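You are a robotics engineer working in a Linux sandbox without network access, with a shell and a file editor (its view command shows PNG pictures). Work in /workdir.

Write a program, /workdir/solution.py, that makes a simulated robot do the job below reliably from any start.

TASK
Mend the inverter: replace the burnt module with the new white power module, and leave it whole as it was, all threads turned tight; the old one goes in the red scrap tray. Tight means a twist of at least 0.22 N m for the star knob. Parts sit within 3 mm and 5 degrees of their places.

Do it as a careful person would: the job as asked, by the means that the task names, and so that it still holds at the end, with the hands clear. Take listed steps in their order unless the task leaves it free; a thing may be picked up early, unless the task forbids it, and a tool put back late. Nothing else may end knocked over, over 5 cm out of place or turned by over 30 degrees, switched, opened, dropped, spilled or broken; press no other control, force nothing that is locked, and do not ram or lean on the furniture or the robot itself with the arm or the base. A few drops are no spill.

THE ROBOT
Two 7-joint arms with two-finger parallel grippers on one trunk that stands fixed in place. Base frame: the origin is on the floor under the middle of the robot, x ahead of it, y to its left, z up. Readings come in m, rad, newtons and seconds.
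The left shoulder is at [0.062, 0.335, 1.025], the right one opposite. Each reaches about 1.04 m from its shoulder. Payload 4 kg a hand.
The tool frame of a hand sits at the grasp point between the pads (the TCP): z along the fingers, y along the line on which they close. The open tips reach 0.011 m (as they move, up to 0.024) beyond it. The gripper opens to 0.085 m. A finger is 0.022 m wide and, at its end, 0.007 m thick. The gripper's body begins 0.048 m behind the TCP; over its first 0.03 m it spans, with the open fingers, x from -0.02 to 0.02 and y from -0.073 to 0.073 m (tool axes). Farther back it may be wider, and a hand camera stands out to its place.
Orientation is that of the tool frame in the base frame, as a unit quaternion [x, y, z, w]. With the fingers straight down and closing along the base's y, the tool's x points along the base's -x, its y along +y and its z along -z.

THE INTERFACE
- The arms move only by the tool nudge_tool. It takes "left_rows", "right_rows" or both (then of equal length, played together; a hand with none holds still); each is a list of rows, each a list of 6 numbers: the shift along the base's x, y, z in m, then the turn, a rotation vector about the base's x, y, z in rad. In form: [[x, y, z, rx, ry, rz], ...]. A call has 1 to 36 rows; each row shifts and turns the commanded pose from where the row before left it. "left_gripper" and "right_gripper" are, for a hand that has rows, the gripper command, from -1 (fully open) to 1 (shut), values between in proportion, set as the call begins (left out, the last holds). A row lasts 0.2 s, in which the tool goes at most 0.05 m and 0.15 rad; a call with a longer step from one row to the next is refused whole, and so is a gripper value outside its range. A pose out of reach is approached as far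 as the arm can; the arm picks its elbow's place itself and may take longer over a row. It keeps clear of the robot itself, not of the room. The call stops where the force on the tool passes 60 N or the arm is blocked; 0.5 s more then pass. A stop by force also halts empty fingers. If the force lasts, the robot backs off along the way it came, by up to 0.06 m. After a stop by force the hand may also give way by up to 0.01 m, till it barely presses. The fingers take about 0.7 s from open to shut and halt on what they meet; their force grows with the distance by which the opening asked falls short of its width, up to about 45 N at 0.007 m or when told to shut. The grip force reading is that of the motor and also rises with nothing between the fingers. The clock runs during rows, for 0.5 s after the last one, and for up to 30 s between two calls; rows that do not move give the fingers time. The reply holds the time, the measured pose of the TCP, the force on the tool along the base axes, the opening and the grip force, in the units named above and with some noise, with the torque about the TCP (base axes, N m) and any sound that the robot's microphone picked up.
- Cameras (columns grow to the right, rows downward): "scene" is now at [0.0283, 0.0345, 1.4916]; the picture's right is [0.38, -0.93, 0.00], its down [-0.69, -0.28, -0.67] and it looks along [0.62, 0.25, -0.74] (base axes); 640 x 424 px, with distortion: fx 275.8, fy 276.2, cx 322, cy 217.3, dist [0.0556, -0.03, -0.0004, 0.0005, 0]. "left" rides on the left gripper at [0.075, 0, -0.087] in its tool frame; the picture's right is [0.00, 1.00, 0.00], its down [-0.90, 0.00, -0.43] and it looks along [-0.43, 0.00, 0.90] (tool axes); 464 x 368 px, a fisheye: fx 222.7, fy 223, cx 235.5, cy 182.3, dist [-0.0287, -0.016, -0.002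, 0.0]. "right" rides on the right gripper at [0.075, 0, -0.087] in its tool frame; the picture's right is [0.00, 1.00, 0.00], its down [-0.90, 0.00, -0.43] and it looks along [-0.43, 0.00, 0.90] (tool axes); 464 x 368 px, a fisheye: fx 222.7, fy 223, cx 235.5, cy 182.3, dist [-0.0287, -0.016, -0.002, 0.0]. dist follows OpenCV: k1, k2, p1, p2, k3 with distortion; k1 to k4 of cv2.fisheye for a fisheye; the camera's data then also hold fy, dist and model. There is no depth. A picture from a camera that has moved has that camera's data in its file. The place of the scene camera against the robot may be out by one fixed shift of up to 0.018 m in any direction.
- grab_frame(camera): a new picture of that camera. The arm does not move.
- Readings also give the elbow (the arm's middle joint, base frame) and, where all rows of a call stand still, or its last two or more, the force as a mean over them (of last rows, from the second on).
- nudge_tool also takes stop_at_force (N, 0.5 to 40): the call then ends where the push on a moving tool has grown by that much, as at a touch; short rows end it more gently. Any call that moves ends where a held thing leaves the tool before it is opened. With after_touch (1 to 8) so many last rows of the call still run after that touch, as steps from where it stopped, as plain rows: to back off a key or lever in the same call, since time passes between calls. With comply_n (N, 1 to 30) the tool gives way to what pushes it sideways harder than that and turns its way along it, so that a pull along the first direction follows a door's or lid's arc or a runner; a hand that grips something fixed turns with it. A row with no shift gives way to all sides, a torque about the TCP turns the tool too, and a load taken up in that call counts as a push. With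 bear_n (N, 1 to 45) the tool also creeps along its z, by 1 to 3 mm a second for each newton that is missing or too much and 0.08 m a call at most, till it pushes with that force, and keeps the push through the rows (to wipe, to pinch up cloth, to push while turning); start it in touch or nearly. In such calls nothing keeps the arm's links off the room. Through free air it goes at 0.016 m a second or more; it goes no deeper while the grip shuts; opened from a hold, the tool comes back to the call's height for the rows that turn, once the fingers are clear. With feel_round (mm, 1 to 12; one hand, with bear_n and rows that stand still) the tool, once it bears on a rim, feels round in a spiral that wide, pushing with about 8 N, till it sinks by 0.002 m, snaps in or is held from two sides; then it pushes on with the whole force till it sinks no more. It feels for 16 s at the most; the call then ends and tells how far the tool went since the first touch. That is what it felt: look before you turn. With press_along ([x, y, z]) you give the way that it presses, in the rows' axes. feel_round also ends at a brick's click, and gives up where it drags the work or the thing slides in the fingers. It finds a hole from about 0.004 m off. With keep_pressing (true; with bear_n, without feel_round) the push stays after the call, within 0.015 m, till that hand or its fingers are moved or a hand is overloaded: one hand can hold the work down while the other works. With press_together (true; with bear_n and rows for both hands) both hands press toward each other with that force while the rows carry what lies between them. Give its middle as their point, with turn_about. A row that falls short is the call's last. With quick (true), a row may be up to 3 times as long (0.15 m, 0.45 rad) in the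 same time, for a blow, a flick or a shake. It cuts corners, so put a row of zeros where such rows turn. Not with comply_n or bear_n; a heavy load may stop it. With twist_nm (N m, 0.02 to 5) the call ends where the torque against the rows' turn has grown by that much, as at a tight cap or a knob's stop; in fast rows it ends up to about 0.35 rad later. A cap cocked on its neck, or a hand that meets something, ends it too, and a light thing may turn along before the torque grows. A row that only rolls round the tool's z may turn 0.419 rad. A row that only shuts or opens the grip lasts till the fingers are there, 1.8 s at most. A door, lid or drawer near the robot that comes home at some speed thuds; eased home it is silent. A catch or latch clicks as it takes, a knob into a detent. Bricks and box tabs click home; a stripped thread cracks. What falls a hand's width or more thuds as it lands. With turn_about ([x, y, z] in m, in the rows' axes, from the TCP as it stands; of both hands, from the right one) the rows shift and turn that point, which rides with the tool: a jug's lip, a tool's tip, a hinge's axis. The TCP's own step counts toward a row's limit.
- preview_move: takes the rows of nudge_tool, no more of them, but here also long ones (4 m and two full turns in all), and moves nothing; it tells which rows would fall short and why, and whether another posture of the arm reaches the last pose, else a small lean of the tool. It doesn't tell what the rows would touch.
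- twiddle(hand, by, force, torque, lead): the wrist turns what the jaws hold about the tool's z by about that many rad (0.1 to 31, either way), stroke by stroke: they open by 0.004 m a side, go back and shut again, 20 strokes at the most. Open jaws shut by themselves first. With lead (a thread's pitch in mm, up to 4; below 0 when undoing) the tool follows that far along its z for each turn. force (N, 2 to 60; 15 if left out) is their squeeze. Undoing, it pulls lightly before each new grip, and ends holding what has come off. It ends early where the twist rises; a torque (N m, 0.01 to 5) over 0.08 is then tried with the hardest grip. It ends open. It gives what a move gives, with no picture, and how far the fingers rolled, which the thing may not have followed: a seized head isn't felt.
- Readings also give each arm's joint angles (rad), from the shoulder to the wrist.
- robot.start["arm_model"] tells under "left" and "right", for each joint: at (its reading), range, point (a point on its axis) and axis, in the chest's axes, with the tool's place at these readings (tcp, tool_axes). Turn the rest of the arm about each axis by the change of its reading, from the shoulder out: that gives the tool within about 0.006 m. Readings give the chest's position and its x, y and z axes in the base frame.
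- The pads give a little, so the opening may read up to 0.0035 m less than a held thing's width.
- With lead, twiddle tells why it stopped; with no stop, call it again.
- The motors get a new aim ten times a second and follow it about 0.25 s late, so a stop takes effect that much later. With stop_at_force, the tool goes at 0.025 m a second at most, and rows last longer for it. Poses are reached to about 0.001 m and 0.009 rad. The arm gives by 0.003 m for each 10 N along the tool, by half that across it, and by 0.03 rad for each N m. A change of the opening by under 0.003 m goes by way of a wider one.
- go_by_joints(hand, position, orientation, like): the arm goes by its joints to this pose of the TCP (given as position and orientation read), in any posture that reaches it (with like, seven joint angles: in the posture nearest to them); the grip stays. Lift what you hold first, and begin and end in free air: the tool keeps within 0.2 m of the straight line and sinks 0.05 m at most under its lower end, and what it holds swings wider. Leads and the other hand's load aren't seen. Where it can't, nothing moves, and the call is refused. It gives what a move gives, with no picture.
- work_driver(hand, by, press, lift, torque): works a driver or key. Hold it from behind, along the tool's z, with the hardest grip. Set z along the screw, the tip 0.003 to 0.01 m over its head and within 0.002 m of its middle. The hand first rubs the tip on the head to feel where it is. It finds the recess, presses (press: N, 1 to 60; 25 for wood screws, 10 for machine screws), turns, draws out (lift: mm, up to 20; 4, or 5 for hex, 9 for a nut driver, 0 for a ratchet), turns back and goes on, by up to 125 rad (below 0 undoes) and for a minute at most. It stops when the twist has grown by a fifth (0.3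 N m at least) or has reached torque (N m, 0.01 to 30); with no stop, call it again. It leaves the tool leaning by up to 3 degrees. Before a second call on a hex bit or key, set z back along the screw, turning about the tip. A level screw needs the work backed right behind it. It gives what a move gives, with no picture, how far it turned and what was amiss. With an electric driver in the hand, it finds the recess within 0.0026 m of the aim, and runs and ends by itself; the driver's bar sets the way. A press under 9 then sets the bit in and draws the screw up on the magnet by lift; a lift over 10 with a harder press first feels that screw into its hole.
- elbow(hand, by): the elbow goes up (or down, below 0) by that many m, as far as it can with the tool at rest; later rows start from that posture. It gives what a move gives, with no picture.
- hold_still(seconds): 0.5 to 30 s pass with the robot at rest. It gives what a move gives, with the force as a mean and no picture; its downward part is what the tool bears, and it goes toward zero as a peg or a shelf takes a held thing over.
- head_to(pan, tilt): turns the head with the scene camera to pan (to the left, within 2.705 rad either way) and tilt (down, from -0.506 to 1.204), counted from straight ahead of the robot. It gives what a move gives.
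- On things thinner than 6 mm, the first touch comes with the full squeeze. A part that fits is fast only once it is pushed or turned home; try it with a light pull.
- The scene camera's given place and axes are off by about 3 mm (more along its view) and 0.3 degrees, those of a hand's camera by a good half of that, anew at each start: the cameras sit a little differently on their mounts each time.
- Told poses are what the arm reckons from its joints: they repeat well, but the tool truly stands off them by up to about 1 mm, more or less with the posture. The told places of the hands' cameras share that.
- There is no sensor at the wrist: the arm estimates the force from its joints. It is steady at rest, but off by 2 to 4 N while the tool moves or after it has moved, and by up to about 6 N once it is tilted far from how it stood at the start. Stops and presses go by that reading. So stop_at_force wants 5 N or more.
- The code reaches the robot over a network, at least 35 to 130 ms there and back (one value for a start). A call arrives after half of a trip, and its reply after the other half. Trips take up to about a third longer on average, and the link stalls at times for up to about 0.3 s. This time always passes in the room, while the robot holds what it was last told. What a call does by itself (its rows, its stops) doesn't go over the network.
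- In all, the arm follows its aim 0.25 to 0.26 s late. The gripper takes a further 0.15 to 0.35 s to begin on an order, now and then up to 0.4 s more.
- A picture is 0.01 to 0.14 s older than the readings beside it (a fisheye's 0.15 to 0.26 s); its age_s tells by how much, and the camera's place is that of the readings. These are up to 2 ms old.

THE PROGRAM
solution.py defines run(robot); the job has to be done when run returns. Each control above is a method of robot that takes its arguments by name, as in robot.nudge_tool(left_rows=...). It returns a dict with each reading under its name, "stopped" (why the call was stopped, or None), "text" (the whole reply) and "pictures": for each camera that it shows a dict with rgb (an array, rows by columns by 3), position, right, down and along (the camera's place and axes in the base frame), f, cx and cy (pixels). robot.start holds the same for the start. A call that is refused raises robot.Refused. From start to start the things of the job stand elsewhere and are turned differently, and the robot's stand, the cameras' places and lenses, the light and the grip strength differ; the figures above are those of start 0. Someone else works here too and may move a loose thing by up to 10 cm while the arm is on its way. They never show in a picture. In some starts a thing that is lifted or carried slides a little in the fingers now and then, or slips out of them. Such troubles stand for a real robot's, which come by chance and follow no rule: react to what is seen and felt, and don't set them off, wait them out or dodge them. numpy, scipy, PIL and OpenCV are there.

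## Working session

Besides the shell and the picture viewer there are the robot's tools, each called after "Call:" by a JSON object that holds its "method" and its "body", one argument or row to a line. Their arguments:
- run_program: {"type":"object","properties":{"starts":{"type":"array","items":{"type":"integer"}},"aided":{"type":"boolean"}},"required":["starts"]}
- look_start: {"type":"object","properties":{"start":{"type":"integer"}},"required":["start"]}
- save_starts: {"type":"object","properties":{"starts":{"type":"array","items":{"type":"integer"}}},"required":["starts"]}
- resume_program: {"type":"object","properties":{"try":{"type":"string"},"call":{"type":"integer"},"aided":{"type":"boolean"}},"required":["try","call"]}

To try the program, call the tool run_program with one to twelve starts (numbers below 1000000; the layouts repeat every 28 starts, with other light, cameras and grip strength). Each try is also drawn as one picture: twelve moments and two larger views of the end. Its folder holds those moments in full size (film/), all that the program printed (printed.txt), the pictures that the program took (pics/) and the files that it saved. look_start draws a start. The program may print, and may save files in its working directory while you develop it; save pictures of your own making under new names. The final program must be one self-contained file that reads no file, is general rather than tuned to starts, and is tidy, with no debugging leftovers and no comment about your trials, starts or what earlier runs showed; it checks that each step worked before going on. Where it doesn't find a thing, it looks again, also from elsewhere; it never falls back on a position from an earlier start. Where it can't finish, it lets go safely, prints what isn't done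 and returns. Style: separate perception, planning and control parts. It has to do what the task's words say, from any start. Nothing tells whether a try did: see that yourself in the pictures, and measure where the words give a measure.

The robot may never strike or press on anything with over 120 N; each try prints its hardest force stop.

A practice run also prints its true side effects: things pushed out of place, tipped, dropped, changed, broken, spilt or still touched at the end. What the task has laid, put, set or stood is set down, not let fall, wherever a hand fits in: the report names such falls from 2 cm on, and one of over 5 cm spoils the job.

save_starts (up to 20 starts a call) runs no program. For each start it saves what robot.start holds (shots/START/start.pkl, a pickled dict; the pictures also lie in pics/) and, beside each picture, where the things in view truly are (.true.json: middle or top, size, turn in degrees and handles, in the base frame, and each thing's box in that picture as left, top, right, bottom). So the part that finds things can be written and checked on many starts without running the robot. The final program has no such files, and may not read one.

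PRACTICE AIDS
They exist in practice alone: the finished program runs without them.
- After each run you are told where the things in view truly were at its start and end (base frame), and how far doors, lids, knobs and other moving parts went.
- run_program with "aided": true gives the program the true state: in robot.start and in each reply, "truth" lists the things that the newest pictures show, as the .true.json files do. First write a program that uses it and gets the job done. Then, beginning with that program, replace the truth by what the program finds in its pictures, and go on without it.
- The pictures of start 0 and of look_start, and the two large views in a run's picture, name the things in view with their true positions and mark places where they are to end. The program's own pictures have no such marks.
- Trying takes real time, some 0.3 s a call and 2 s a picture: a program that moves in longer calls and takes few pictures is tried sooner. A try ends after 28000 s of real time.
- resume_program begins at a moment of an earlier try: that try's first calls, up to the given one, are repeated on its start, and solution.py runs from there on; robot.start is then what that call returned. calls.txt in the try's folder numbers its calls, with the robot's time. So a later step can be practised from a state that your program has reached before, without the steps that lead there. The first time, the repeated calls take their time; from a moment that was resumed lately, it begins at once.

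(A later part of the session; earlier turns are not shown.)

```bash
cd /workdir && cat dev/p3_planning.py dev/p4_control.py
```

```text
# ======================================================================================
# Planning: grips, places and paths
# ======================================================================================

MOST_LEAN = 1.1                    # of the fingers, away from straight down
CAMERA = block((0.03, 0.105), (-0.025, 0.025), (-0.13, -0.072))
WRIST = rod(0.046, -0.3, -0.15, sides=6)


@lru_cache(maxsize=32)
def hand_and_wrist(opening):
    return Shape([*hand_shape(opening).prisms, CAMERA, WRIST])


@dataclass(eq=False)
class Grip:
    tips: np.ndarray               # the pose of the fingertips in the part's frame
    width: float
    opening: float                 # of the fingers before and after

    def tool(self, frame, lean=0.0, depth=0.0):
        """The tool's pose at a part with this frame, leaning about the closing line and reaching deeper."""
        return frame @ self.tips @ pose(turn=lean * Y) @ pose((depth - tip_reach(self.width)) * Z)


ACROSS, END_TO_END, TOP_TO_FOOT = fingers_down((0, 0, 0), 0), fingers_down((0, 0, 0), np.pi / 2), pose(turn=SIDE * X)

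GRIPS = {                          # by which a part is taken off and fitted
    GUARD: Grip(raised(ACROSS, 0.036), 0.046, 0.07),
    KNOB: Grip(raised(ACROSS, 0.006), 0.032, 0.054),
    BAR: Grip(raised(ACROSS, 0.003), 0.02, 0.04),
    **dict.fromkeys((WHITE_MODULE, BURNT_MODULE), Grip(raised(END_TO_END, 0.01), 0.05, 0.066)),
}
HOLDS = {                          # by which it can be picked up from any side
    GUARD: [Grip(raised(ACROSS, 0.0575), 0.046, 0.07), Grip(raised(TOP_TO_FOOT, 0.0575), 0.015, 0.04),
            *[Grip(pose((0.076, y, 0.02)) @ END_TO_END, 0.016, 0.034) for y in (-0.008, 0.008)]],
    KNOB: [Grip(raised(ACROSS, 0.016), 0.032, 0.05), Grip(raised(END_TO_END, 0.016), 0.034, 0.05)],
    BAR: [Grip(raised(ACROSS, 0.005), 0.02, 0.034), Grip(pose((0.035, 0, 0.005)) @ ACROSS, 0.02, 0.034),
          Grip(raised(TOP_TO_FOOT, 0.005), 0.01, 0.02)],
    **dict.fromkeys((WHITE_MODULE, BURNT_MODULE), [Grip(raised(line, 0.011), width, width + 0.015) for line, width in
                                                   ((END_TO_END, 0.05), (ACROSS, 0.028), (TOP_TO_FOOT, 0.022))]),
}


def standoff(tool):
    """Where the hand begins its way in to this pose, and ends its way out."""
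    return tool @ pose(-(0.035 + 0.03 * lean_of(tool)) * Z)


def way_in(tool):
    return [stepped(tool, share * step_between(tool, standoff(tool))) for share in np.linspace(0, 1, 4)]


@dataclass
class Posture:
    """What the planner needs to know of the arm."""
    tool: np.ndarray
    wrist: float                   # the angle of the last joint
    shoulder: np.ndarray

    UPPER_ARM, FOREARM, HAND = 0.42, 0.315, 0.31
    SPAN = 0.727                   # the most from the shoulder to the wrist

    def bearing(self, point):
        return np.arctan2(*(point - self.shoulder)[1::-1])

    def shape_at(self, tool):
        """With the elbow up: how far the wrist is from the shoulder, how far it is bent, and how it is rolled."""
        line = apply(tool, -self.HAND * Z) - self.shoulder
        span, line = np.linalg.norm(line), unit(line)
        along = np.clip((span ** 2 + self.FOREARM ** 2 - self.UPPER_ARM ** 2) / (2 * span * self.FOREARM), -1, 1)
        x, y, z = (along * line - np.sqrt(1 - along ** 2) * unit(Z - line[2] * line)) @ tool[:3, :3]
        return span, np.arctan2(np.hypot(x, y), z), -np.arctan2(y, x)

    def twist_to(self, goal):
        """The twist about the tool's z that leads to the goal within the last joint's range, and its angle there."""
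        turn = self.tool[:3, :3].T @ goal[:3, :3]
        twist = np.arctan2(turn[1, 0] - turn[0, 1], turn[0, 0] + turn[1, 1])
        wrist = self.wrist + twist + wrapped(self.shape_at(goal)[2] - self.shape_at(self.tool)[2] - twist)
        return twist + wrapped(wrist) - wrist, wrapped(wrist)

    def serves(self, goal):
        """Whether the arm reaches the goal, and the way in to it."""
        shapes = [self.shape_at(tool) for tool in (goal, raised(standoff(goal), 0.02))]
        return (all(span < self.SPAN and 0.35 < bend < 1.95 for span, bend, _ in shapes)
                and abs(self.twist_to(goal)[1]) < 2.8)

    def awkwardness(self, goal):
        twist, wrist = self.twist_to(goal)
        return 0.02 * abs(twist) + 0.05 * abs(wrist + 1) + 20 * max(abs(wrist) - 2.65, 0)

    def within_reach(self, goal):
        """The goal, with the fingers leaning outward as far as is needed for the arm to get there."""
        axis = unit(np.cross(goal[:3, 3] - self.shoulder, Z))
        leaning = [stepped(goal, np.r_[0, 0, 0, lean * axis]) for lean in np.arange(0, 0.7, 0.02)]
        return next((tool for tool in leaning if self.shape_at(tool)[0] < self.SPAN), leaning[-1])


class Room:
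    """What the hand may meet while it handles a part: the bench, the other things, and whatever else stands about."""

    def __init__(self, scene, name=None):
        self.scene, self.things = scene, scene.others(name)
        strangeness = scene.strangeness()
        self.heights = scene.level + np.where(strangeness > 0.011, np.minimum(0.01 + 2 * strangeness, 0.25), 0)
        bare = ndimage.binary_closing(scene.bare) & ~scene.covered(self.things)
        self.space = ndimage.distance_transform_edt(bare) * scene.CELL

    def gap(self, points):
        return min(thing.gap(points).min() for thing in self.things)

    def hand_gap(self, tool, opening):
        """How near the hand comes to the bench and the known things."""
        hand = Thing("hand", hand_and_wrist(opening), tool)
        return min(hand.points[:, 2].min() - self.scene.level, self.gap(hand.points),
                   hand.gap(self.scene.sink.points).min())

    def crowding(self, tool, opening):
        """A cost for how near the hand comes to the known things and to the unknown."""
        points = apply(tool, hand_and_wrist(opening).points)
        overlap = np.maximum(self.heights[self.scene.cells_of(points)] - points[:, 2], 0).mean()
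        return min(40 * overlap, 0.8) + 1000 * max(0.002 - self.hand_gap(tool, opening), 0)

    def viewpoint(self, tool, opening, posture):
        """This pose to look from, raised as far as the hand needs to keep clear of everything."""
        poses = [posture.within_reach(raised(tool, height)) for height in np.arange(0, 0.2, 0.01)]
        return next((at for at in poses if self.crowding(raised(at, -0.01), opening) < 0.05), poses[-1])


def plan_grip(scene, part, posture):
    """The tool's pose for the part's own grip, and whether the part lies so that the hand can take it thus."""
    grip, room = GRIPS[part.shape], Room(scene, part.name)
    tool = min((grip.tool(frame) for frame in like_turns(part.frame, part.shape.period)),
               key=lambda tool: posture.awkwardness(tool) + room.crowding(tool, grip.opening))
    return tool, lean_of(tool) < 0.1 and posture.serves(tool) and room.hand_gap(tool, grip.opening) > 0.001


def plan_release(scene, places, load, opening, posture):
    """Of these poses for the held part, the one that the hand serves best."""
    room = Room(scene, load.name)

    def cost(place):
        tool = place @ inverse(load.frame)
        return posture.awkwardness(tool) + room.crowding(tool, opening)
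    return min(places, key=cost)


def parking_places(room, part, posture):
    """Places on the bare bench for the part, turned as it is: first those near by and with room for the hand."""
    scene, (length, *sides) = room.scene, part.shape.size
    width = sides[0] if tilt_of(part.frame) < 0.1 else max(sides)
    spine = np.linspace(-0.5, 0.5, 7)[:, None] * (length - width / 2) * part.frame[:3, 0]
    space = np.min([room.space[scene.cells_of(scene.grid + point)] for point in spine], axis=0) - width / 2
    reach = np.linalg.norm((scene.grid - posture.shoulder)[..., :2], axis=-1)
    cost = np.linalg.norm(scene.grid - part.middle, axis=-1) - 8 * np.minimum(space, 0.06)
    cost[(space < 0.025) | (reach > 0.67) | (reach < 0.42)] = np.inf
    places = []
    while np.isfinite(cost.min()) and len(places) < 8:
        spot = scene.grid[np.unravel_index(np.argmin(cost), cost.shape)]
        places.append((cost.min(), pose(spot - [*part.middle[:2], part.points[:, 2].min()]) @ part.frame))
        cost[np.linalg.norm(scene.grid - spot, axis=-1) < 0.06] = np.inf
    return places


@dataclass
class Handling:
    """A way to take a part as it lies, and to lay it down again in one of its rests."""
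    grip: Grip
    held: np.ndarray               # the tool's pose in the part's frame
    rest: np.ndarray               # the part's pose afterwards, but for its place and its turn about the vertical
    cost: float


def handlings_of(part, level):
    """All handlings that the part's shape and the bench allow; first those that leave it most upright."""
    shape, handlings = part.shape, []
    rests = [frame for roll in shape.rests for frame in like_turns(pose(turn=roll * X), shape.period)]
    rests = [pose([*part.middle[:2], level - part.at(frame).points[:, 2].min()]) @ frame for frame in rests]
    for grip, frame, lean in product(HOLDS[shape], like_turns(pose(), shape.period), np.arange(48) * np.pi / 24):
        if lean_of(grip.tool(part.frame @ frame, lean)) > MOST_LEAN:
            continue
        for depth, turn in product((0.01, 0.005, 0.001, -0.003), (0, np.pi)):
            held = grip.tool(frame, lean, depth) @ pose(turn=turn * Z)
            shut = apply(held, hand_and_wrist(grip.width).corners)

            def possible(lying):
                return lean_of(lying @ held) < MOST_LEAN and apply(lying, shut)[:, 2].min() > level + 0.0025

            if possible(part.frame) and all(part.gap(apply(tool, hand_and_wrist(grip.opening).points)).min() > 0.003
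                                            for tool in way_in(part.frame @ held)):
                cost = lean_of(part.frame @ held) ** 2 - 40 * depth + 10 * np.linalg.norm(grip.tips[:2, 3])
                handlings += [Handling(grip, held, rest, cost + lean_of(rest @ held) ** 2 + 5 * tilt_of(rest))
                              for rest in rests if possible(rest)]
    return sorted(handlings, key=lambda handling: handling.cost)


def plan_regrip(scene, part, posture):
    """How to move a part to a free place where it stands upright, or can be rolled on: a handling and the place."""
    room = Room(scene, part.name)

    def works(handling, frame):
        tool = frame @ handling.held
        return posture.serves(tool) and all(room.hand_gap(at, handling.grip.opening) > 0.002 for at in way_in(tool))

    def strain(handling, frame):
        tool = frame @ handling.held
        return posture.awkwardness(tool) + room.crowding(tool, handling.grip.opening)

    handlings = (handling for handling in handlings_of(part, scene.level) if works(handling, part.frame))
    for tilt, alike in groupby(handlings, key=lambda handling: round(tilt_of(handling.rest), 2)):
        for handling in sorted(islice(alike, 8), key=lambda handling: handling.cost + strain(handling, part.frame))[:4]:
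            onward = [step for step in handlings_of(part.at(handling.rest), scene.level) if tilt_of(step.rest) < tilt - 0.3]
            turned = [part.at(stepped(handling.rest, np.r_[0, 0, 0, yaw * Z])) for yaw in np.arange(12) * np.pi / 6]
            places = [(cost + strain(handling, place), place) for laid in turned
                      for cost, place in parking_places(room, laid, posture) if works(handling, place)]
            for _, place in sorted(places, key=lambda option: option[0]):
                if not onward or any(works(step, place) for step in onward[:16]):
                    return handling, place
    return None


def plan_drag(scene, part, posture):
    """For a part that no hold can take: where the shut fingers press on it, and the shift toward more room."""
    room, points = Room(scene, part.name), part.points
    top = points[points[:, 2] > points[:, 2].max() - 0.004].mean(axis=0)

    def gain(shift):
        gaps = [room.gap(points + share * shift) for share in (0.25, 0.5, 0.75, 1)]
        space = room.space[scene.cells_of(part.middle + shift)]
        reach = np.linalg.norm((part.middle + shift - posture.shoulder)[:2])
        return 3 * min(min(gaps), 0) + min(gaps[-1], 0.04) + 0.5 * min(space, 0.06) - max(reach - 0.62, 0)

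    shift = max((apply(pose(turn=yaw * Z), length * X) for length in (0.02, 0.04, 0.08) for yaw in np.arange(16) * np.pi / 8), key=gain)
    tools = [fingers_down(top, yaw) @ pose(turn=lean * Y) @ pose(-tip_reach(0) * Z)
             for yaw in np.arange(24) * np.pi / 12 for lean in (0, -0.25, 0.25, -0.5, 0.5)]
    tools = [tool for tool in tools if posture.serves(tool) and room.hand_gap(tool, 0) > 0.001]
    if not tools:
        return None
    return min(tools, key=lambda tool: lean_of(tool) + posture.awkwardness(tool) + room.crowding(tool, 0)), shift


def straight_path(start, goal, pace, twist=0.0):
    """Poses from the start to the goal, at most pace apart, with this twist about the tool's z on the way."""
    step = step_between(start, goal @ pose(turn=-twist * Z))
    count = int(max(np.linalg.norm(step[:3]) / pace, (abs(twist) + np.linalg.norm(step[3:])) / 0.14)) + 1
    return [stepped(start, share * step) @ pose(turn=share * twist * Z) for share in np.arange(1, count + 1) / count]


def plan_crossing(scene, posture, start, goal, points):
    """A path up and across to over the goal, as low as the points that ride with the tool allow."""
    twist, _ = posture.twist_to(goal)
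    floor = scene.level + (0.075 if np.linalg.norm(step_between(start, goal)[:2]) > 0.03 else 0.01)
    for height in max(start[2, 3], goal[2, 3]) + np.arange(0, 0.2, 0.005):
        ends = [raised(end, height - end[2, 3]) for end in (start, goal)]
        swept = np.vstack([apply(frame, points) for frame in [ends[0], *straight_path(*ends, 0.01, twist)]])
        low = swept[swept[:, 2] < max(thing.points[:, 2].max() for thing in scene.others()) + 0.02]
        if swept[:, 2].min() > floor and all(np.all(thing.gap(low) > 0.01) for thing in scene.others()):
            break
    ends = [posture.within_reach(end) for end in ends]
    return straight_path(start, ends[0], 0.02) + straight_path(*ends, 0.03, twist)


# ======================================================================================
# Control: checked moves of the left arm
# ======================================================================================

class Mishap(Exception):
    """A step went wrong, but may be tried again."""


class Slipped(Mishap):
    """The held part has left the fingers."""


class Failure(Exception):
    """The job cannot go on."""


class Arm:
    TOUCH = 7.0                    # N: the push that counts as a touch
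    PITCH = 1.25                   # mm a turn, of the knob's thread
    ELBOW_UP = [0.2, 0.8, 0.4, 1.1, -0.3, 1.3, -1.4]

    def __init__(self, robot):
        self.robot = robot
        self.shoulder = np.array(robot.start["arm_model"]["left"]["point"][1]) + robot.start["chest position"]
        self.held_width = None
        self.snaps = 0             # how many have been heard
        self.camera_error = np.zeros(6)
        self.bench_tone = None     # as the hand's camera sees it
        self.read(robot.start)

    def read(self, reply, aim=None):
        """Take in a reply. Without an aim, or after a stop, later moves start from the measured pose."""
        self.tool = pose(reply["left_position"], Rotation.from_quat(reply["left_orientation"]).as_rotvec())
        self.opening = reply["left_gripper_width"]
        self.joints = np.array(reply["left_joint angles"])
        self.stopped = reply["stopped"] or ""
        self.snaps += "snap" in reply["text"]
        self.aim = self.tool if aim is None or self.stopped else aim
        if self.held_width and (self.opening < self.held_width - 0.006 or "left the tool" in self.stopped):
            self.held_width = None
            raise Slipped("it slipped out of the fingers")

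    @property
    def posture(self):
        return Posture(self.tool, self.joints[6], self.shoulder)

    def follow(self, path, **options):
        """Go through the poses. Tells whether that ran to its end."""
        for first in range(0, len(path), 36):
            poses = path[first:first + 36]
            rows = [step_between(a, b).tolist() for a, b in zip([self.aim, *poses], poses)]
            reply = self.robot.nudge_tool(left_rows=rows, **options)
            self.read(reply, None if "bear_n" in options else poses[-1])
            if self.stopped:
                return False
        return True

    def travel(self, path, **options):
        """Follow a path through free air. What is off at its end is made good in the next move."""
        if not self.follow([*path, path[-1]], **options):
            raise Mishap("the arm met something on its way")
        off = step_between(self.tool, path[-1])
        if np.linalg.norm(off[:3]) > 0.012 or np.linalg.norm(off[3:]) > 0.06:
            self.aim = self.tool
            raise Mishap("the arm did not get to its goal")
        self.aim = stepped(self.aim, -0.5 * off)

    def descend(self, goal):
        """Come down to the goal through what should be free air."""
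        self.travel(straight_path(level_with(goal, self.aim), goal, 0.005), stop_at_force=15)

    def rise(self, height, **options):
        return self.follow(straight_path(self.aim, raised(self.aim, height), 0.005), **options)

    def back_off(self):
        self.follow(straight_path(self.aim, standoff(self.aim), 0.005))

    def lower_to(self, goal, force=TOUCH, up=Z):
        """Go straight down to the goal or to a firm touch. Tells how far above the goal the tool ends."""
        def height(frame):
            return step_between(goal, frame)[:3] @ up

        for _ in range(3):
            before = height(self.tool)
            arrived = self.follow(straight_path(pose(height(self.aim) * up) @ goal, goal, 0.004), stop_at_force=force)
            if "row's line" in self.stopped:
                self.aim = pose(height(self.tool) * up) @ goal
            if arrived or before - height(self.tool) < 0.001:
                break
        return height(self.tool)

    def set_down(self, goal):
        """Lower the held part until it rests. Tells how far above the goal the tool then is."""
        return self.lower_to(raised(goal, -0.012)) - 0.012

    def feel_for_hole(self):
        self.follow([self.aim] * 3, bear_n=8, feel_round=4)

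    def drag(self, shift):
        """Slide what lies under the fingertips along with them."""
        self.follow(straight_path(self.aim, pose(shift) @ self.aim, 0.003), bear_n=5, press_along=[0, 0, -1])

    def open_to(self, width):
        self.held_width = None
        self.follow([self.aim], left_gripper=float(np.clip(1 - 2 * width / 0.085, -1, 1)))
        if abs(self.opening - width) > 0.003 and not self.stopped:
            self.follow([self.aim] * 5)
        if self.stopped or self.opening < width - 0.003:
            raise Mishap("the fingers did not open")

    def grasp(self, width):
        self.follow([self.aim], left_gripper=1)
        if not -0.004 < self.opening - width < 0.005:
            raise Mishap("the fingers did not close on it")
        self.held_width = self.opening

    def look(self):
        picture = self.robot.grab_frame(camera="left")["pictures"]["left"]
        return View(picture, self.tool, self.opening, self.bench_tone).remount(self.camera_error)

    def take_posture(self, goal):
        """Go to the goal by the joints, with the elbow up and the wrist well inside its range."""
        self.read(self.robot.go_by_joints(hand="left", position=goal[:3, 3].tolist(), like=self.ELBOW_UP,
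                                          orientation=Rotation.from_matrix(goal[:3, :3]).as_quat().tolist()))

    def wrench(self, angle, torque):
        """Turn the held knob slowly, pressing the heat sink to the bench. Tells whether the torque was met."""
        step = np.r_[0, 0, 0, angle / 30 * Z]
        path = [stepped(self.aim, count * step) for count in range(1, 31)]
        return not self.follow(path, bear_n=15, twist_nm=torque) and "torque" in self.stopped

    def spin(self, angle, **options):
        """Run the knob along its thread, down for an angle above 0. Tells how far the fingers rolled."""
        self.held_width = None
        reply = self.robot.twiddle(hand="left", by=angle, lead=np.sign(angle) * self.PITCH, force=15, **options)
        self.read(reply)
        return reply["fingers rolled"]


def stow_right_arm(robot):
    """Take the idle arm out of the way, in front of its own shoulder."""
    shoulder = np.array(robot.start["arm_model"]["right"]["point"][1]) + robot.start["chest position"]
    shift = shoulder + [0.27, 0.03, 0.055] - robot.start["right_position"]
    count = int(np.linalg.norm(shift) / 0.04) + 1
    robot.nudge_tool(right_rows=[[*(shift / count).tolist(), 0, 0, 0]] * count)
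```

```bash
cd /workdir && sed -n 1,290p dev/p5_job.py
```

```text
# ======================================================================================
# The job
# ======================================================================================

GUARD_NAME, KNOB_NAME, BAR_NAME, TRAY_NAME = "guard", "knob", "clamp bar", "scrap tray"
NEW_NAME, BURNT_NAME, SOUND_NAME = "new module", "burnt module", "sound module"

GUARD_PLACE = pose(PLATE * Z)      # places on the heat sink
BAR_PLACE = pose((PLATE + 0.022) * Z)
KNOB_PLACE = pose((PLATE + 0.032) * Z)
SEAT_PLACES = [pose((x, 0, PLATE), np.pi / 2 * Z) for x in SEATS]

SURE = 0.6                         # the least score of a fit that is acted on
LIKELY = 0.43                      # the same for a fallen part, which is fitted in three close views
TIGHT = 0.48                       # N m: well over the 0.22 asked for, far below what the thread bears
ATTEMPTS = 5


def nearest_turn(frame, thing):
    """Of the poses that look like this one, the one turned most like the thing's last pose."""
    turn = yaw_of(thing.frame) - yaw_of(frame)
    return frame @ pose(turn=(turn - wrapped(turn, thing.shape.period)) * Z)


class Repair:
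    def __init__(self, robot):
        self.robot = robot
        self.arm = Arm(robot)
        self.scene = None
        self.in_work = None        # the name of the part that the present step handles
        self.load = None           # the held part, with its pose in the tool frame
        self.grip = None
        self.seat = None           # the place of the burnt module on the heat sink

    # ---- moving and looking ----

    def move_to(self, goal):
        points = hand_and_wrist(self.arm.opening).points
        if self.load:
            load = self.load.points
            points = np.vstack([points, load, load + 0.25 * self.load.shape.size[2] * Z])     # it may slide
        posture = self.arm.posture
        goal = posture.within_reach(goal)
        crossing = plan_crossing(self.scene, posture, self.arm.aim, goal, points)
        self.arm.travel(crossing)
        if distance(crossing[-1], goal) > 0.001:
            self.arm.descend(goal)

    def carried(self):
        return [self.load.at(self.arm.tool @ self.load.frame)] if self.load else []

    def look_from(self, tool):
        self.move_to(tool)
        return self.arm.look()

    def look_round(self, centre, height, offset=0.0):
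        """Views of a spot from three sides."""
        arm, views = self.arm, []
        for yaw in arm.posture.bearing(centre) + np.array([-0.35, -2.45, -4.5])[::1 if arm.joints[6] < -0.7 else -1]:
            tool = fingers_down([*centre[:2], self.scene.level + height], yaw) @ pose(offset * X)
            views.append(self.look_from(Room(self.scene).viewpoint(tool, arm.opening, arm.posture)))
            self.scene.map_bench(views[-1], self.carried())
        return views

    def find_inverter(self):
        """The guard's pose, roughly, with the hand brought over it."""
        for pan in (None, 0.4, 0.9, -0.1):
            if pan is not None:
                self.robot.head_to(pan=pan, tilt=0.85)
            view = View(self.robot.grab_frame(camera="scene")["pictures"]["scene"])
            fits = []
            for level in np.arange(0.68, 0.91, 0.05):
                ahead = view.eye + view.axes[2] * (level - view.eye[2]) / view.axes[2, 2]
                fits.append(search([view], Thing(GUARD_NAME, GUARD, pose(ahead)), (), 0.4, UPRIGHT))
            for fit in sorted(fits, key=lambda fit: -fit.score)[:2]:
                position = fit.frame[:3, 3]
                above = fingers_down([*(position[:2] - 0.1 * unit(position[:2])), max(position[2] + 0.2, 1.02)], -1.57)
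                self.arm.take_posture(self.arm.posture.within_reach(above))
                view = self.arm.look()
                fit = search([view], Thing(GUARD_NAME, GUARD, fit.frame), (), 0.15, UPRIGHT)
                if fit.score > 0.75:
                    self.arm.bench_tone = bench_tone_around(view, Scene(fit.frame @ inverse(GUARD_PLACE)).sink)
                    return fit.frame
        raise Failure("the inverter was not found")

    def survey(self):
        """Measure the inverter from all round, which also calibrates the camera, and map the bench."""
        stow_right_arm(self.robot)
        self.arm.open_to(0.085)
        guard = Thing(GUARD_NAME, GUARD, self.find_inverter())
        for _ in range(ATTEMPTS):
            self.scene = Scene(guard.frame @ inverse(GUARD_PLACE))
            self.scene.put(guard, mounted=True)
            views = [self.look_from(fingers_down(apply(guard.frame, height * Z), yaw))
                     for height, yaw in ((0.18, -0.1), (0.18, -3.1), (0.18, -1.57), (0.11, -1.57))]
            guard = guard.at(search(views[2:], guard, (), 0.15, UPRIGHT).frame)
            self.arm.camera_error, fit = calibrate(views, guard)
            if fit.score > 0.85:
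                break
        else:
            raise Failure("the inverter could not be measured")
        self.scene = scene = Scene(fit.frame @ inverse(GUARD_PLACE))
        parts = [(GUARD_NAME, GUARD, GUARD_PLACE), (KNOB_NAME, KNOB, KNOB_PLACE), (BAR_NAME, BAR, BAR_PLACE),
                 *[(f"module {index}", WHITE_MODULE, place) for index, place in enumerate(SEAT_PLACES)]]
        for name, shape, place in parts:
            scene.put(Thing(name, shape, scene.sink.frame @ place), mounted=True)
        for view in views:
            scene.map_bench(view)
        for name, shape in ((TRAY_NAME, TRAY), (NEW_NAME, WHITE_MODULE)):
            thing = Thing(name, shape, scene.sink.frame)
            fit = search(views[:3], thing, scene.others(), 0.4)
            if fit.score > SURE:
                scene.put(thing.at(fit.frame))
            else:
                self.hunt(thing)

    def obstacles(self, name):
        """The things that may hide this one, wherever it may be."""
        riders = self.scene.mounted if name == SINK_NAME else ()
        return self.scene.others(name, *riders) + self.carried()

    def hunt(self, thing):
        """Look for a thing that has fallen or been moved: round its last place, and then elsewhere."""
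        scene = self.scene
        for centre in [thing.middle, *[scene.sink.middle + shift for shift in (-0.12 * X, -0.2 * Y, 0.2 * Y)]]:
            views = self.look_round(centre, 0.21)
            guess = thing.at(pose([*centre[:2], scene.level], yaw_of(thing.frame) * Z))
            if thing.shape in GRIPS:
                if any(map(self.inspect, distinct(fallen_poses(views, guess, scene, 0.3, False), 0.04)[:3])):
                    return
            elif (fit := search(views, guess, self.obstacles(thing.name), 0.3)).score > SURE:
                return scene.put(thing.at(nearest_turn(fit.frame, thing)))
        raise Failure(f"the {thing.name} was not found")

    def inspect(self, part):
        """Measure from close by how a part lies, which may be any way round. Tells whether it is about there."""
        scene = self.scene
        scene.put(part)
        views = self.look_round(part.middle, max(0.13, part.points[:, 2].max() - scene.level + 0.06), 0.04)
        fit = fit_fallen(views, part, scene)
        on_stud = part.shape is KNOB and np.linalg.norm((fit.frame - scene.sink.frame)[:2, 3]) < 0.005
        scene.put(part.at(fit.frame), mounted=on_stud)
        return fit.score > LIKELY

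    def measure(self, view, thing):
        """The thing as the view shows it, at or near its last place, or None."""
        fit = fit_pose([view], thing, self.scene.others(thing.name) + self.carried())
        if fit.confirmed - fit.refuted < 0.7 or fit.visible < 0.3:
            fit = max(fit, search([view], thing, self.obstacles(thing.name), 0.15), key=lambda fit: fit.score)
            if fit.score < SURE:
                return None
        return thing.at(nearest_turn(fit.frame, thing))

    def locate(self, name, viewpoint):
        """Measure a thing from the viewpoint, a function of the thing, following it if it has been moved."""
        scene = self.scene
        for _ in range(ATTEMPTS):
            known = scene.things[name]
            view = self.look_from(viewpoint(known))
            seen = self.measure(view, known)
            if seen:
                scene.put(seen)
            else:
                self.hunt(known)
            if distance(seen.frame, known.frame) < 0.012 if seen else known.shape in GRIPS:
                scene.map_bench(view, self.carried())
                return view
        raise Failure(f"the {name} could not be measured")

    def locate_sink(self):
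        """Measure the heat sink with the camera right over it; from beside it while the guard is in the hand."""
        def viewpoint(sink):
            above = fingers_down(apply(sink.frame, 0.16 * Z), wrapped(yaw_of(sink.frame) + np.pi / 2, np.pi) - np.pi / 2)
            return above @ pose(-0.085 * Y if self.load and self.load.shape is GUARD else -0.055 * X)
        return self.locate(SINK_NAME, viewpoint)

    def locate_part(self, name):
        scene, arm = self.scene, self.arm

        def over_its_grip(part):
            return Room(scene).viewpoint(raised(plan_grip(scene, part, arm.posture)[0], 0.055), arm.opening, arm.posture)

        if name in scene.mounted:
            view = self.locate_sink()
            part = scene.things[name]
            turns = np.arange(4) * np.pi / 12 if part.shape is KNOB else [0]
            spread = np.array([0.0003, 0.0003, 1e-6, 1e-6, 1e-6, 0.2 if part.shape is KNOB else 0.02])
            fit = max((fit_pose([view], part.at(part.frame @ pose(turn=turn * Z)), scene.others(name), spread, (3, 2))
                       for turn in turns), key=lambda fit: fit.score)
            scene.put(part.at(fit.frame), mounted=True)
            if fit.refuted > 0.6:
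                self.hunt(part)
        elif tilt_of(scene.things[name].frame) < 0.1:
            self.locate(name, over_its_grip)

    # ---- handling ----

    def close_at(self, grip, tool):
        arm, self.grip = self.arm, grip
        arm.open_to(grip.opening)
        self.move_to(standoff(tool))
        if arm.lower_to(tool, 10, -tool[:3, 2]) > 0.003:
            raise Mishap("the fingers met something on the way down")
        arm.grasp(grip.width)

    def close_on(self, name):
        """Look at the part, stand it up in a free place if need be, and take it between the fingers."""
        scene, self.in_work = self.scene, name
        for _ in range(2 * ATTEMPTS):
            self.arm.open_to(0.085)
            self.locate_part(name)
            part = scene.things[name]
            tool, free = plan_grip(scene, part, self.arm.posture)
            if free or name in scene.mounted:
                self.close_at(GRIPS[part.shape], tool)
                return part
            self.rearrange(part)
        raise Failure(f"the {name} could not be stood up")

    def rearrange(self, part):
        """Roll or carry a part toward standing upright in a free place; drag it if it cannot be taken."""
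        scene, arm = self.scene, self.arm
        if plan := plan_regrip(scene, part, arm.posture):
            handling, place = plan
            self.close_at(handling.grip, part.frame @ handling.held)
            self.lift(part)
            self.move_to(raised(place @ handling.held, 0.03))
            arm.set_down(place @ handling.held)
            self.let_go()
        elif plan := plan_drag(scene, part, arm.posture):
            tool, shift = plan
            self.touch(tool)
            arm.drag(shift)
            arm.rise(0.03)
            scene.put(part.at(pose(shift) @ part.frame))
        else:
            raise Failure(f"the hand cannot get at the {part.name}")
        self.move_to(level_with(arm.aim, raised(scene.sink.frame, 0.16)))
        arm.open_to(0.085)
        part = scene.things[part.name]
        if not self.inspect(part):
            self.hunt(part)

    def lift(self, part):
        """Note how the gripped part lies in the hand, and take it up, clear of whatever it sat on."""
        start, mounted = self.arm.tool, part.name in self.scene.mounted
        self.load = part.at(inverse(start) @ part.frame)
        if self.grip is GRIPS[part.shape]:
            self.load.frame[1, 3] = 0
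        self.scene.remove(part.name)
        if not self.arm.rise(0.02, stop_at_force=20):
            self.arm.lower_to(start)
            self.let_go(mounted)
            raise Mishap("it is stuck")

    def pick(self, name):
        part = self.close_on(name)
        fit = fit_pose([self.arm.look()], part, self.scene.others(name), IN_PLACE, (4, 2))
        self.lift(part.at(fit.frame) if fit.confirmed > 0.5 else part)

    def allow_for_slide(self, view):
        """See how far the held part has slid down between the fingers, and reckon with that from now on."""
        expected = self.carried()[0]
        fit = slide_of(view, expected)
        slide = expected.frame[2, 3] - fit.frame[2, 3]
        if fit.confirmed < 0.5 or slide < 0.0015:
            return 0.0
        self.load = self.load.at(inverse(view.tool) @ fit.frame)
        return slide

    def release(self):
        self.arm.open_to(self.grip.opening)
        self.arm.back_off()

    def let_go(self, mounted=False):
        part, self.load = self.carried()[0], None
        self.scene.put(part, mounted)
        self.release()

    def lower_load(self, tool, margin):
        """Lower the held part until it rests. Tells whether it got to within the margin of its goal."""
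        short = self.arm.set_down(tool)
        if short > margin:
            short -= self.allow_for_slide(self.arm.look())
        return abs(short) < margin

    def release_pose(self, places):
        """The best of these places for the held part, and the tool's pose for it."""
```

```bash
cd /workdir && sed -n 290,540p dev/p5_job.py; cat dev/p9_dev.py dev/h_slip.py dev/build.sh dev/summ.py
```

```text
        """The best of these places for the held part, and the tool's pose for it."""
        place = plan_release(self.scene, places, self.load, self.grip.opening, self.arm.posture)
        return place, place @ inverse(self.load.frame)

    def put_down(self, places):
        """Set the held part down at one of the places. Tells whether it came to rest at the right height."""
        place, tool = self.release_pose(places)
        self.move_to(raised(tool, 0.03))
        if not self.lower_load(tool, 0.0085):
            self.arm.rise(0.02)
            return False
        part = self.carried()[0]
        self.let_go()
        self.scene.put(part.at(place))
        return True

    def park(self):
        scene = self.scene
        for _, place in parking_places(Room(scene), self.carried()[0], self.arm.posture):
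            if self.put_down(like_turns(place, self.load.shape.period) if tilt_of(place) < 0.1 else [place]):
                return
        raise Failure(f"there is no room on the bench for the {self.load.name}")

    def fit_in(self, place, depth):
        """Bring the held part to its place on the heat sink and down the last depth. Tells whether it went home."""
        arm = self.arm
        self.locate_sink()
        place, tool = self.release_pose(like_turns(self.scene.sink.frame @ place, self.load.shape.period))
        self.move_to(raised(tool, depth + 0.028))
        arm.descend(raised(tool, depth + 0.018))
        if self.lower_load(tool, depth / 2):
            return True
        arm.feel_for_hole()
        return abs(self.carried()[0].frame[2, 3] - place[2, 3]) < depth / 2

    def install(self, name, place, depth, push=None):
        """Take the part up, put it in its place on the heat sink, and push it home."""
        self.pick(name)
        if not self.fit_in(place, depth):
            self.arm.rise(depth + 0.01)
            raise Mishap("it did not go home")
        if push:
            self.arm.lower_to(raised(self.arm.aim, -0.012), push)
        part = self.carried()[0]
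        self.let_go()
        self.scene.put(part.at(nearest_turn(self.scene.sink.frame @ place, part)), mounted=True)

    def unscrew(self):
        """Turn the gripped knob off its thread."""
        for _ in range(10):
            self.arm.spin(-31)
            if "come off" in self.arm.stopped:
                return self.arm.grasp(self.grip.width)
        raise Failure("the knob does not come off its thread")

    def check_by_eye(self, name, place):
        """Make sure by a look that the part sits in its place on the heat sink."""
        scene = self.scene
        self.arm.open_to(0.085)
        view = self.locate_sink()
        part = scene.things[name]
        part = part.at(nearest_turn(scene.sink.frame @ place, part))
        fit = fit_pose([view], part, scene.others(name), reaches=(5, 3, 2))
        off = step_between(part.frame, fit.frame)
        if fit.refuted > 0.3 or np.linalg.norm(off[:3]) > 0.0025 or abs(off[5]) > 0.075:
            scene.put(part.at(fit.frame))
            raise Mishap(f"the {name} does not sit in its place")

    def touch(self, tool):
        """Bring the shut fingers down on what should meet them at this pose. Tells the height at which it does."""
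        self.arm.open_to(0)
        self.move_to(raised(tool, 0.02))
        return self.arm.set_down(tool) + tool[2, 3]

    def feel_top(self, name):
        part = self.scene.things[name]
        top = apply(part.frame, (part.shape.size[2] + tip_reach(0)) * Z)
        height = self.touch(min((fingers_down(top, yaw_of(part.frame) + turn) for turn in (-np.pi / 2, np.pi / 2)),
                                key=self.arm.posture.awkwardness))
        self.arm.rise(0.025)
        return height

    def free_hand(self):
        """Set down what is held, or note about where it has fallen, and take the hand clear."""
        arm = self.arm
        if self.load and arm.held_width:
            arm.rise(0.02)
            return self.park()
        if self.load:
            lost, self.load = self.carried()[0], None
            self.scene.put(lost.at(level_with(lost.frame, self.scene.sink.frame)))
        elif arm.opening > 0.005:
            arm.open_to(min(arm.opening + 0.014, 0.085))
        arm.back_off()

    def recover(self):
        """After a mishap: get the hand empty, and see where the part in work has got to."""
        for _ in range(ATTEMPTS):
            try:
                self.free_hand()
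                if self.in_work and self.in_work not in self.scene.mounted:
                    self.move_to(level_with(self.arm.aim, raised(self.scene.sink.frame, 0.21)))
                    self.arm.open_to(0.085)
                    self.hunt(self.scene.things[self.in_work])
                return
            except (Mishap, self.robot.Refused) as mishap:
                print(f"  while recovering: {mishap}")
        raise Failure("the hand could not be freed")

    # ---- the steps ----

    def take_off_guard(self):
        self.pick(GUARD_NAME)
        self.park()

    def take_off_knob(self):
        arm = self.arm
        knob = self.close_on(KNOB_NAME)
        if KNOB_NAME in self.scene.mounted:
            held = inverse(arm.tool) @ knob.frame
            arm.wrench(0.5, 1.0)
            self.unscrew()
            knob = knob.at(arm.tool @ held)
        self.lift(knob)
        self.park()

    def take_off_bar(self):
        self.pick(BAR_NAME)
        self.park()

    def find_burnt_module(self):
        scene = self.scene
        self.arm.open_to(0.085)
        view = self.locate_sink()
        shades = [darkness(view, scene.things[f"module {index}"]) for index in range(len(SEATS))]
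        if np.ptp(shades) < 0.25:
            raise Mishap("neither module looks burnt")
        self.seat = SEAT_PLACES[np.argmax(shades)]
        for index, (name, shape) in zip(np.argsort(shades), ((SOUND_NAME, WHITE_MODULE), (BURNT_NAME, BURNT_MODULE))):
            scene.remove(f"module {index}")
            scene.put(Thing(name, shape, scene.sink.frame @ SEAT_PLACES[index]), mounted=True)

    def scrap_burnt_module(self):
        scene = self.scene

        def places_in(tray):
            return like_turns(raised(tray.frame, 0.004), np.pi / 2)

        self.pick(BURNT_NAME)
        self.locate(TRAY_NAME, lambda tray: raised(self.release_pose(places_in(tray))[1] @ pose(-0.05 * X), 0.08))
        if not self.put_down(places_in(scene.things[TRAY_NAME])):
            raise Mishap("it did not reach the floor of the tray")
        self.arm.open_to(0.085)
        viewpoint = raised(self.arm.aim @ pose(-0.05 * X), 0.05)
        view = self.locate(TRAY_NAME, lambda tray: viewpoint)
        module, tray = scene.things[BURNT_NAME], scene.things[TRAY_NAME]
        if darkness(view, module) < 0.4 or tray.floor_gap(module.points).max() > 0:
            raise Mishap("it does not lie in the tray")

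    def fit_new_module(self):
        self.install(NEW_NAME, self.seat, 0.024)
        if abs(self.feel_top(NEW_NAME) - self.feel_top(SOUND_NAME)) > 0.0015:
            self.scene.mounted.remove(NEW_NAME)
            raise Mishap("it is not level with the other module")

    def fit_bar(self):
        self.install(BAR_NAME, BAR_PLACE, STUD_TOP - BAR_PLACE[2, 3])
        self.check_by_eye(BAR_NAME, BAR_PLACE)

    def fit_knob(self):
        arm = self.arm
        if KNOB_NAME in self.scene.mounted:
            self.take_off_knob()
        self.pick(KNOB_NAME)
        if not self.fit_in(pose((STUD_TOP - 0.0045) * Z), 0.0045):
            self.unscrew()
            raise Mishap("it did not find the thread")
        knob, self.load = self.carried()[0], None
        self.scene.put(knob.at(self.scene.sink.frame @ KNOB_PLACE), mounted=True)
        turns = 0
        while turns < 12:
            turns += max(arm.spin(12, torque=0.25), 0.5) / (2 * np.pi)
            if "twist" in arm.stopped:
                break
        if not 4.5 < turns < 12:
            raise Mishap("it did not run down its thread")
        self.release()

    def tighten_knob(self):
        """Turn the knob until it holds the full torque without giving way."""
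        arm = self.arm
        self.close_on(KNOB_NAME)
        for _ in range(3):
            before = arm.tool
            if arm.wrench(-0.6, TIGHT) and abs(step_between(before, arm.tool)[5]) < 0.06:
                break
        else:
            raise Mishap("it is not tight yet")
        self.release()
        self.check_by_eye(BAR_NAME, BAR_PLACE)

    def fit_guard(self):
        snaps = self.arm.snaps
        self.install(GUARD_NAME, GUARD_PLACE, 0.01, push=20)
        if self.arm.snaps == snaps:
            raise Mishap("it did not snap in")
        self.check_by_eye(GUARD_NAME, GUARD_PLACE)

    def do(self, step):
        self.in_work = None
        for _ in range(ATTEMPTS):
            try:
                return step()
            except (Mishap, self.robot.Refused) as mishap:
                print(f"{step.__name__.replace('_', ' ')}: {mishap}; trying again")
                self.recover()
        raise Failure("it went wrong too often")

    def withdraw(self):
        """Set down what is held, and take the hand up and back from the work."""
        arm = self.arm
        try:
            if self.load and arm.held_width:
                self.park()
        except (Mishap, Failure, self.robot.Refused):
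            if arm.held_width:
                arm.lower_to(level_with(arm.aim, self.scene.sink.frame))
        self.load = None
        arm.open_to(min(arm.opening + 0.014, 0.085))
        arm.rise(0.03)
        if self.scene:
            self.move_to(level_with(pose(-0.1 * X) @ arm.aim, raised(self.scene.sink.frame, 0.25)))


def run(robot):
    repair = Repair(robot)
    steps = [repair.survey, repair.take_off_guard, repair.take_off_knob, repair.take_off_bar,
             repair.find_burnt_module, repair.scrap_burnt_module, repair.fit_new_module, repair.fit_bar,
             repair.fit_knob, repair.tighten_knob, repair.fit_guard]
    try:
        while steps:
            repair.do(steps[0])
            steps.pop(0)
        print("The inverter is mended, and the burnt module lies in the scrap tray.")
    except (Failure, robot.Refused) as failure:
        print(f"Stopped: {failure}. Not done:", ", ".join(step.__name__.replace("_", " ") for step in steps))
    try:
        repair.withdraw()
    except (Mishap, robot.Refused) as mishap:
        print(f"The hand is not clear of the work: {mishap}")


# ---- DEV ONLY ----
import pickle as _pk, traceback as _tb
np.set_printoptions(precision=4, suppress=True, linewidth=200)
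_LOG = open('log.txt', 'w', buffering=1)
def _log(*a): print(*a, file=_LOG)
_print = print
def print(*a, **k):
    _print(*a, **k)
    if 'file' not in k: _print('PRINT', *a, file=_LOG)
def _fs(F): return f'{np.round(F[:3,3]*1e3,1)} yaw {np.degrees(yaw_of(F)):.1f} tilt {np.degrees(min(tilt_of(F),np.pi-tilt_of(F))):.1f}'
class _Rob:
    def __init__(s, r): s.r = r; s.start = r.start; s.Refused = r.Refused; s.n = 0; s.last = {}; s.state = r.start; s.job = None
    def __getattr__(s, name):
        f = getattr(s.r, name)
        def g(**k):
            s.n += 1
            try: d = f(**k)
            except s.r.Refused as e: _log(s.n, name, 'REFUSED', e); raise
            if name == 'grab_frame':
                s.last = d
                j = s.job
                _pk.dump({**d, 'state': {a: b for a, b in s.state.items() if a.startswith('left_')}, 'mount': j.arm.camera_error,
                          'things': {n: t.frame for n, t in j.scene.things.items()} if j.scene else {}, 'load': j.load and (j.load.name, j.load.frame)}, open(f'p{s.n:03d}.pkl', 'wb'))
                _log(s.n, 'PIC', '; '.join(f"{t['name'].split()[0]} {t['centre'][:2]} {t['foot_top_z'][0]} y{t['yaw']} t{t['tilt']}" for t in d.get('truth', []) if 'centre' in t and 'yaw' in t and t['name'].split()[-1] not in ('caddy', 'leaflet', 'cloth', 'mat', 'bin')))
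                return d
            s.state = d
            if name == 'twiddle' and 'fingers rolled' not in d: _log('KEYS', list(d))
            T = pose(d['left_position'], Rotation.from_quat(d['left_orientation']).as_rotvec())
            kk = {a: (f'{len(b)}x sum {np.round(np.sum(b,0)[:3]*1e3,1)} {np.degrees(np.sum(b,0)[5]):.1f}' if a.endswith('rows') else np.round(b, 2) if not isinstance(b, str) else b) for a, b in k.items()}
            extra = [l for l in d['text'].split('\n') if l and not l.startswith(('left_', 'right_', 'chest', 'head', 't:', 'left joints', 'right joints', 'done', 'stopped in'))]
            _log(s.n, f"t{d['t']:.0f}", name, ' '.join(f'{a}={b}' for a, b in kk.items()), '->', _fs(T @ pose(turn=np.pi*Y)), 'w', d['left_gripper_width'], 'F', d['left_wrist_force'], 'Tz', d['left_ft_torque'][2], 'j7', d['left_joint angles'][6], (d['stopped'] or '').replace('the force on the tool changed by as much as was asked; the commanded pose now lies on the row\'s line, as far along as the tool got','TOUCH').replace(' (left hand)',''), extra or '')
            return d
        return g
def _wrap(name):
    f = globals()[name]
    def g(views, thing, *a, **k):
        _depth.append(1)
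        try: r = f(views, thing, *a, **k)
        finally: _depth.pop()
        q = r[1] if name == 'calibrate' else r
        if not _depth: _log('     ', name, thing.name, _fs(q.frame), 'moved', np.round(step_between(thing.frame, q.frame)*1e3, 1), f'roll {np.degrees(tilt_of(q.frame)):.0f} vis {q.visible:.2f} conf {q.confirmed:.2f} ref {q.refuted:.2f}', r[0] if name == 'calibrate' else '')
        return r
    globals()[name] = g
_depth = []
for _n in ('fit_pose', 'search', 'calibrate', 'slide_of', 'fit_fallen'): _wrap(_n)
def _wrapm(cls, name, show=False):
    f = getattr(cls, name)
    def g(s, *a, **k):
        if not show: _log('==', name, *[x.__name__ if callable(x) else x for x in a if isinstance(x, str) or callable(x)])
        r = f(s, *a, **k)
        if show: _log('     ', name, '=', r, _fs(s.load.frame) if getattr(s, 'load', None) else '')
        return r
    setattr(cls, name, g)
for _n in ('do', 'close_on', 'park', 'fit_in', 'check_by_eye', 'recover', 'hunt', 'withdraw', 'inspect', 'rearrange'): _wrapm(Repair, _n)
_wrapm(Repair, 'allow_for_slide', True); _wrapm(Arm, 'set_down', True); _wrapm(Repair, 'feel_top', True)
def _wrapp(name):
    f = globals()[name]
    def g(scene, part, posture):
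        r = f(scene, part, posture)
        if name == 'plan_regrip' and r: h, pl = r; _log('      PLAN', part.name, _fs(part.frame), f'roll {np.degrees(tilt_of(part.frame)):.0f} w{h.grip.width*1e3:.0f} lean {np.degrees(lean_of(part.frame @ h.held)):.0f}>{np.degrees(lean_of(pl @ h.held)):.0f} to roll {np.degrees(tilt_of(pl)):.0f}', np.round(pl[:2, 3]*1e3))
        else: _log('      PLAN', name, part.name, r and r[1])
        return r
    globals()[name] = g
_wrapp('plan_regrip'); _wrapp('plan_drag')
_init = Repair.__init__
def _i(s, robot): _init(s, robot); robot.job = s
Repair.__init__ = _i
_run = run
def run(robot):
    try: _run(_Rob(robot))
    except Exception as e: _log(_tb.format_exc()); _print('CRASH', repr(e))

# ---- harness: forced drops, to practise the recovery ----
_DROPS, _TILT, _ONLY = 2, 0.6, None
class _Dropper:
    def __init__(s, r):
        s.r = r; s.start = r.start; s.Refused = r.Refused; s.outer = None
        s.rng = np.random.default_rng(int(abs(r.start['left_position'][0] * 1e4 + r.start['right_position'][1] * 1e7)))
        steps = _ONLY or ['take_off_guard', 'take_off_knob', 'take_off_bar', 'scrap_burnt_module', 'fit_new_module', 'fit_new_module', 'fit_bar', 'fit_knob', 'fit_guard']
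        s.plan = {k: int(s.rng.integers(0, 2 if k.startswith('take') else 4)) for k in s.rng.choice(steps, _DROPS, replace=False)}
        _print('drops', {str(k): v for k, v in s.plan.items()})
    def __getattr__(s, n): return getattr(s.r, n)
    def nudge_tool(s, **k):
        job = s.outer.job; step = _STEP[0]
        if not (step in s.plan and job.load and job.arm.held_width and 'left_gripper' not in k and 'bear_n' not in k and len(k.get('left_rows', [])) >= 4):
            return s.r.nudge_tool(**k)
        rows = k['left_rows']
        if s.plan[step] > 0 and np.sum(rows, 0)[2] > -0.03 + 0 * 1 or (s.plan[step] > 0 and not step.startswith('take')):
            s.plan[step] -= 1
            return s.r.nudge_tool(**k)
        del s.plan[step]
        n = int(s.rng.integers(1, len(rows)))
        d = s.r.nudge_tool(**{**k, 'left_rows': rows[:n]})
        if d['stopped']: return d
        g = float(np.clip(1 - 2 * (job.arm.held_width + 0.012) / 0.085, -1, 1)); tilt = s.rng.random() < _TILT and d['left_position'][2] > 0.81 and 'stop_at_force' not in k
        if tilt:
            a = s.rng.uniform(0, 2 * np.pi); m = s.rng.uniform(0.2, 0.5) / 4; up = 0.011 if job.load.shape is GUARD else 0.004
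            r = np.array([0, 0, up, m * np.cos(a), m * np.sin(a), 0])
            s.r.nudge_tool(left_rows=[[0, 0, up, 0, 0, 0]] * 2 + [r.tolist()] * 4); s.r.nudge_tool(left_rows=[[0] * 6], left_gripper=g)
            s.r.nudge_tool(left_rows=[(r * [1, 1, 0, -1, -1, 0]).tolist()] * 4)
        else:
            s.r.nudge_tool(left_rows=rows[n:n + 4] if 'stop_at_force' not in k else [[0] * 6], left_gripper=g)
        _log('FORCED DROP', step, 'tilted' if tilt else '', d['left_position'])
        d = s.r.nudge_tool(left_rows=[[0] * 6] * 4, left_gripper=1)
        return {**d, 'stopped': 'the held thing left the tool'}
_STEP = ['']
_do = Repair.do
def _do2(s, step): _STEP[0] = step.__name__; return _do(s, step)
Repair.do = _do2
def run(robot):
    d = _Dropper(robot); d.outer = _Rob(d)
    try: _run(d.outer)
    except Exception as e: _log(_tb.format_exc()); _print('CRASH', repr(e))
#!/bin/bash
# build.sh dev|final
cd /workdir/dev; cat p1_geometry.py p2_perception.py p3_planning.py p4_control.py p5_job.py > ../solution.py
[ "$1" = dev ] && cat p9_dev.py >> ../solution.py
python3 -m py_compile ../solution.py && wc -l ../solution.py; rm -rf ../__pycache__
import sys,glob,re
for f in sorted(glob.glob(f'/workdir/runs/{sys.argv[1]}/log.txt')):
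    out=[];prev=''
    for l in open(f):
        if l.startswith('== do'): out.append('|'+''.join(w[0] for w in l.split()[2].split('_'))+':')
        elif 'set_down =' in l: out.append('%.1f'%(float(l.split()[2])*1e3))
        elif 'allow_for_slide' in l:
            m=re.search(r'moved \[(.*?)\].*conf (\S+)',prev)
            out.append('[s%s c%s]'%(m[1].split()[2],m[2]) if m else '[s?]')
        elif 'feel_top =' in l: out.append('top%.1f'%(float(l.split()[2])*1e3))
        elif l.startswith('PRINT'): out.append('<'+l[6:].strip().replace('; trying again','')[:60]+'>')
        elif l.startswith('== hunt'): out.append('HUNT')
        elif l.startswith('FORCED'): out.append('DROP')
        elif 'PLAN' in l: out.append('{'+re.sub(r'.*tilt \S+ ','',l.strip()).replace('roll ','r').replace('lean ','l').replace('PLAN plan_','')+'}')
        elif 'fit_fallen' in l: m=re.search(r'roll (\d+) vis (\S+) conf (\S+) ref (\S+)',l); out.append('F(r%s %.2f)'%(m[1],(float(m[3])-float(m[4]))*min(float(m[2])/.8,1)))
        elif 'Traceback' in l: out.append('CRASH')
        if 'feel_round' in l: out.append('FEEL'+(re.search(r'touch: (\[.*?\])',l) or [0,''])[1])
        if 'twist_nm=0.' in l: out.append('W'+re.search(r'row (\d+)|$',l)[0])
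        for h in re.findall(r'heard: ([a-z, ]*)',l): out.append(h.upper())
        if 'passed its limit' in l or 'blocked' in l: out.append('FORCESTOP')
        if 'left the tool' in l: out.append('SLIP')
        prev=l
    print(f.split('/')[-2],' '.join(out).replace('<The inverter is mended, and the burnt module lies in the scr>','DONE').replace('Wrow ','W'))
```

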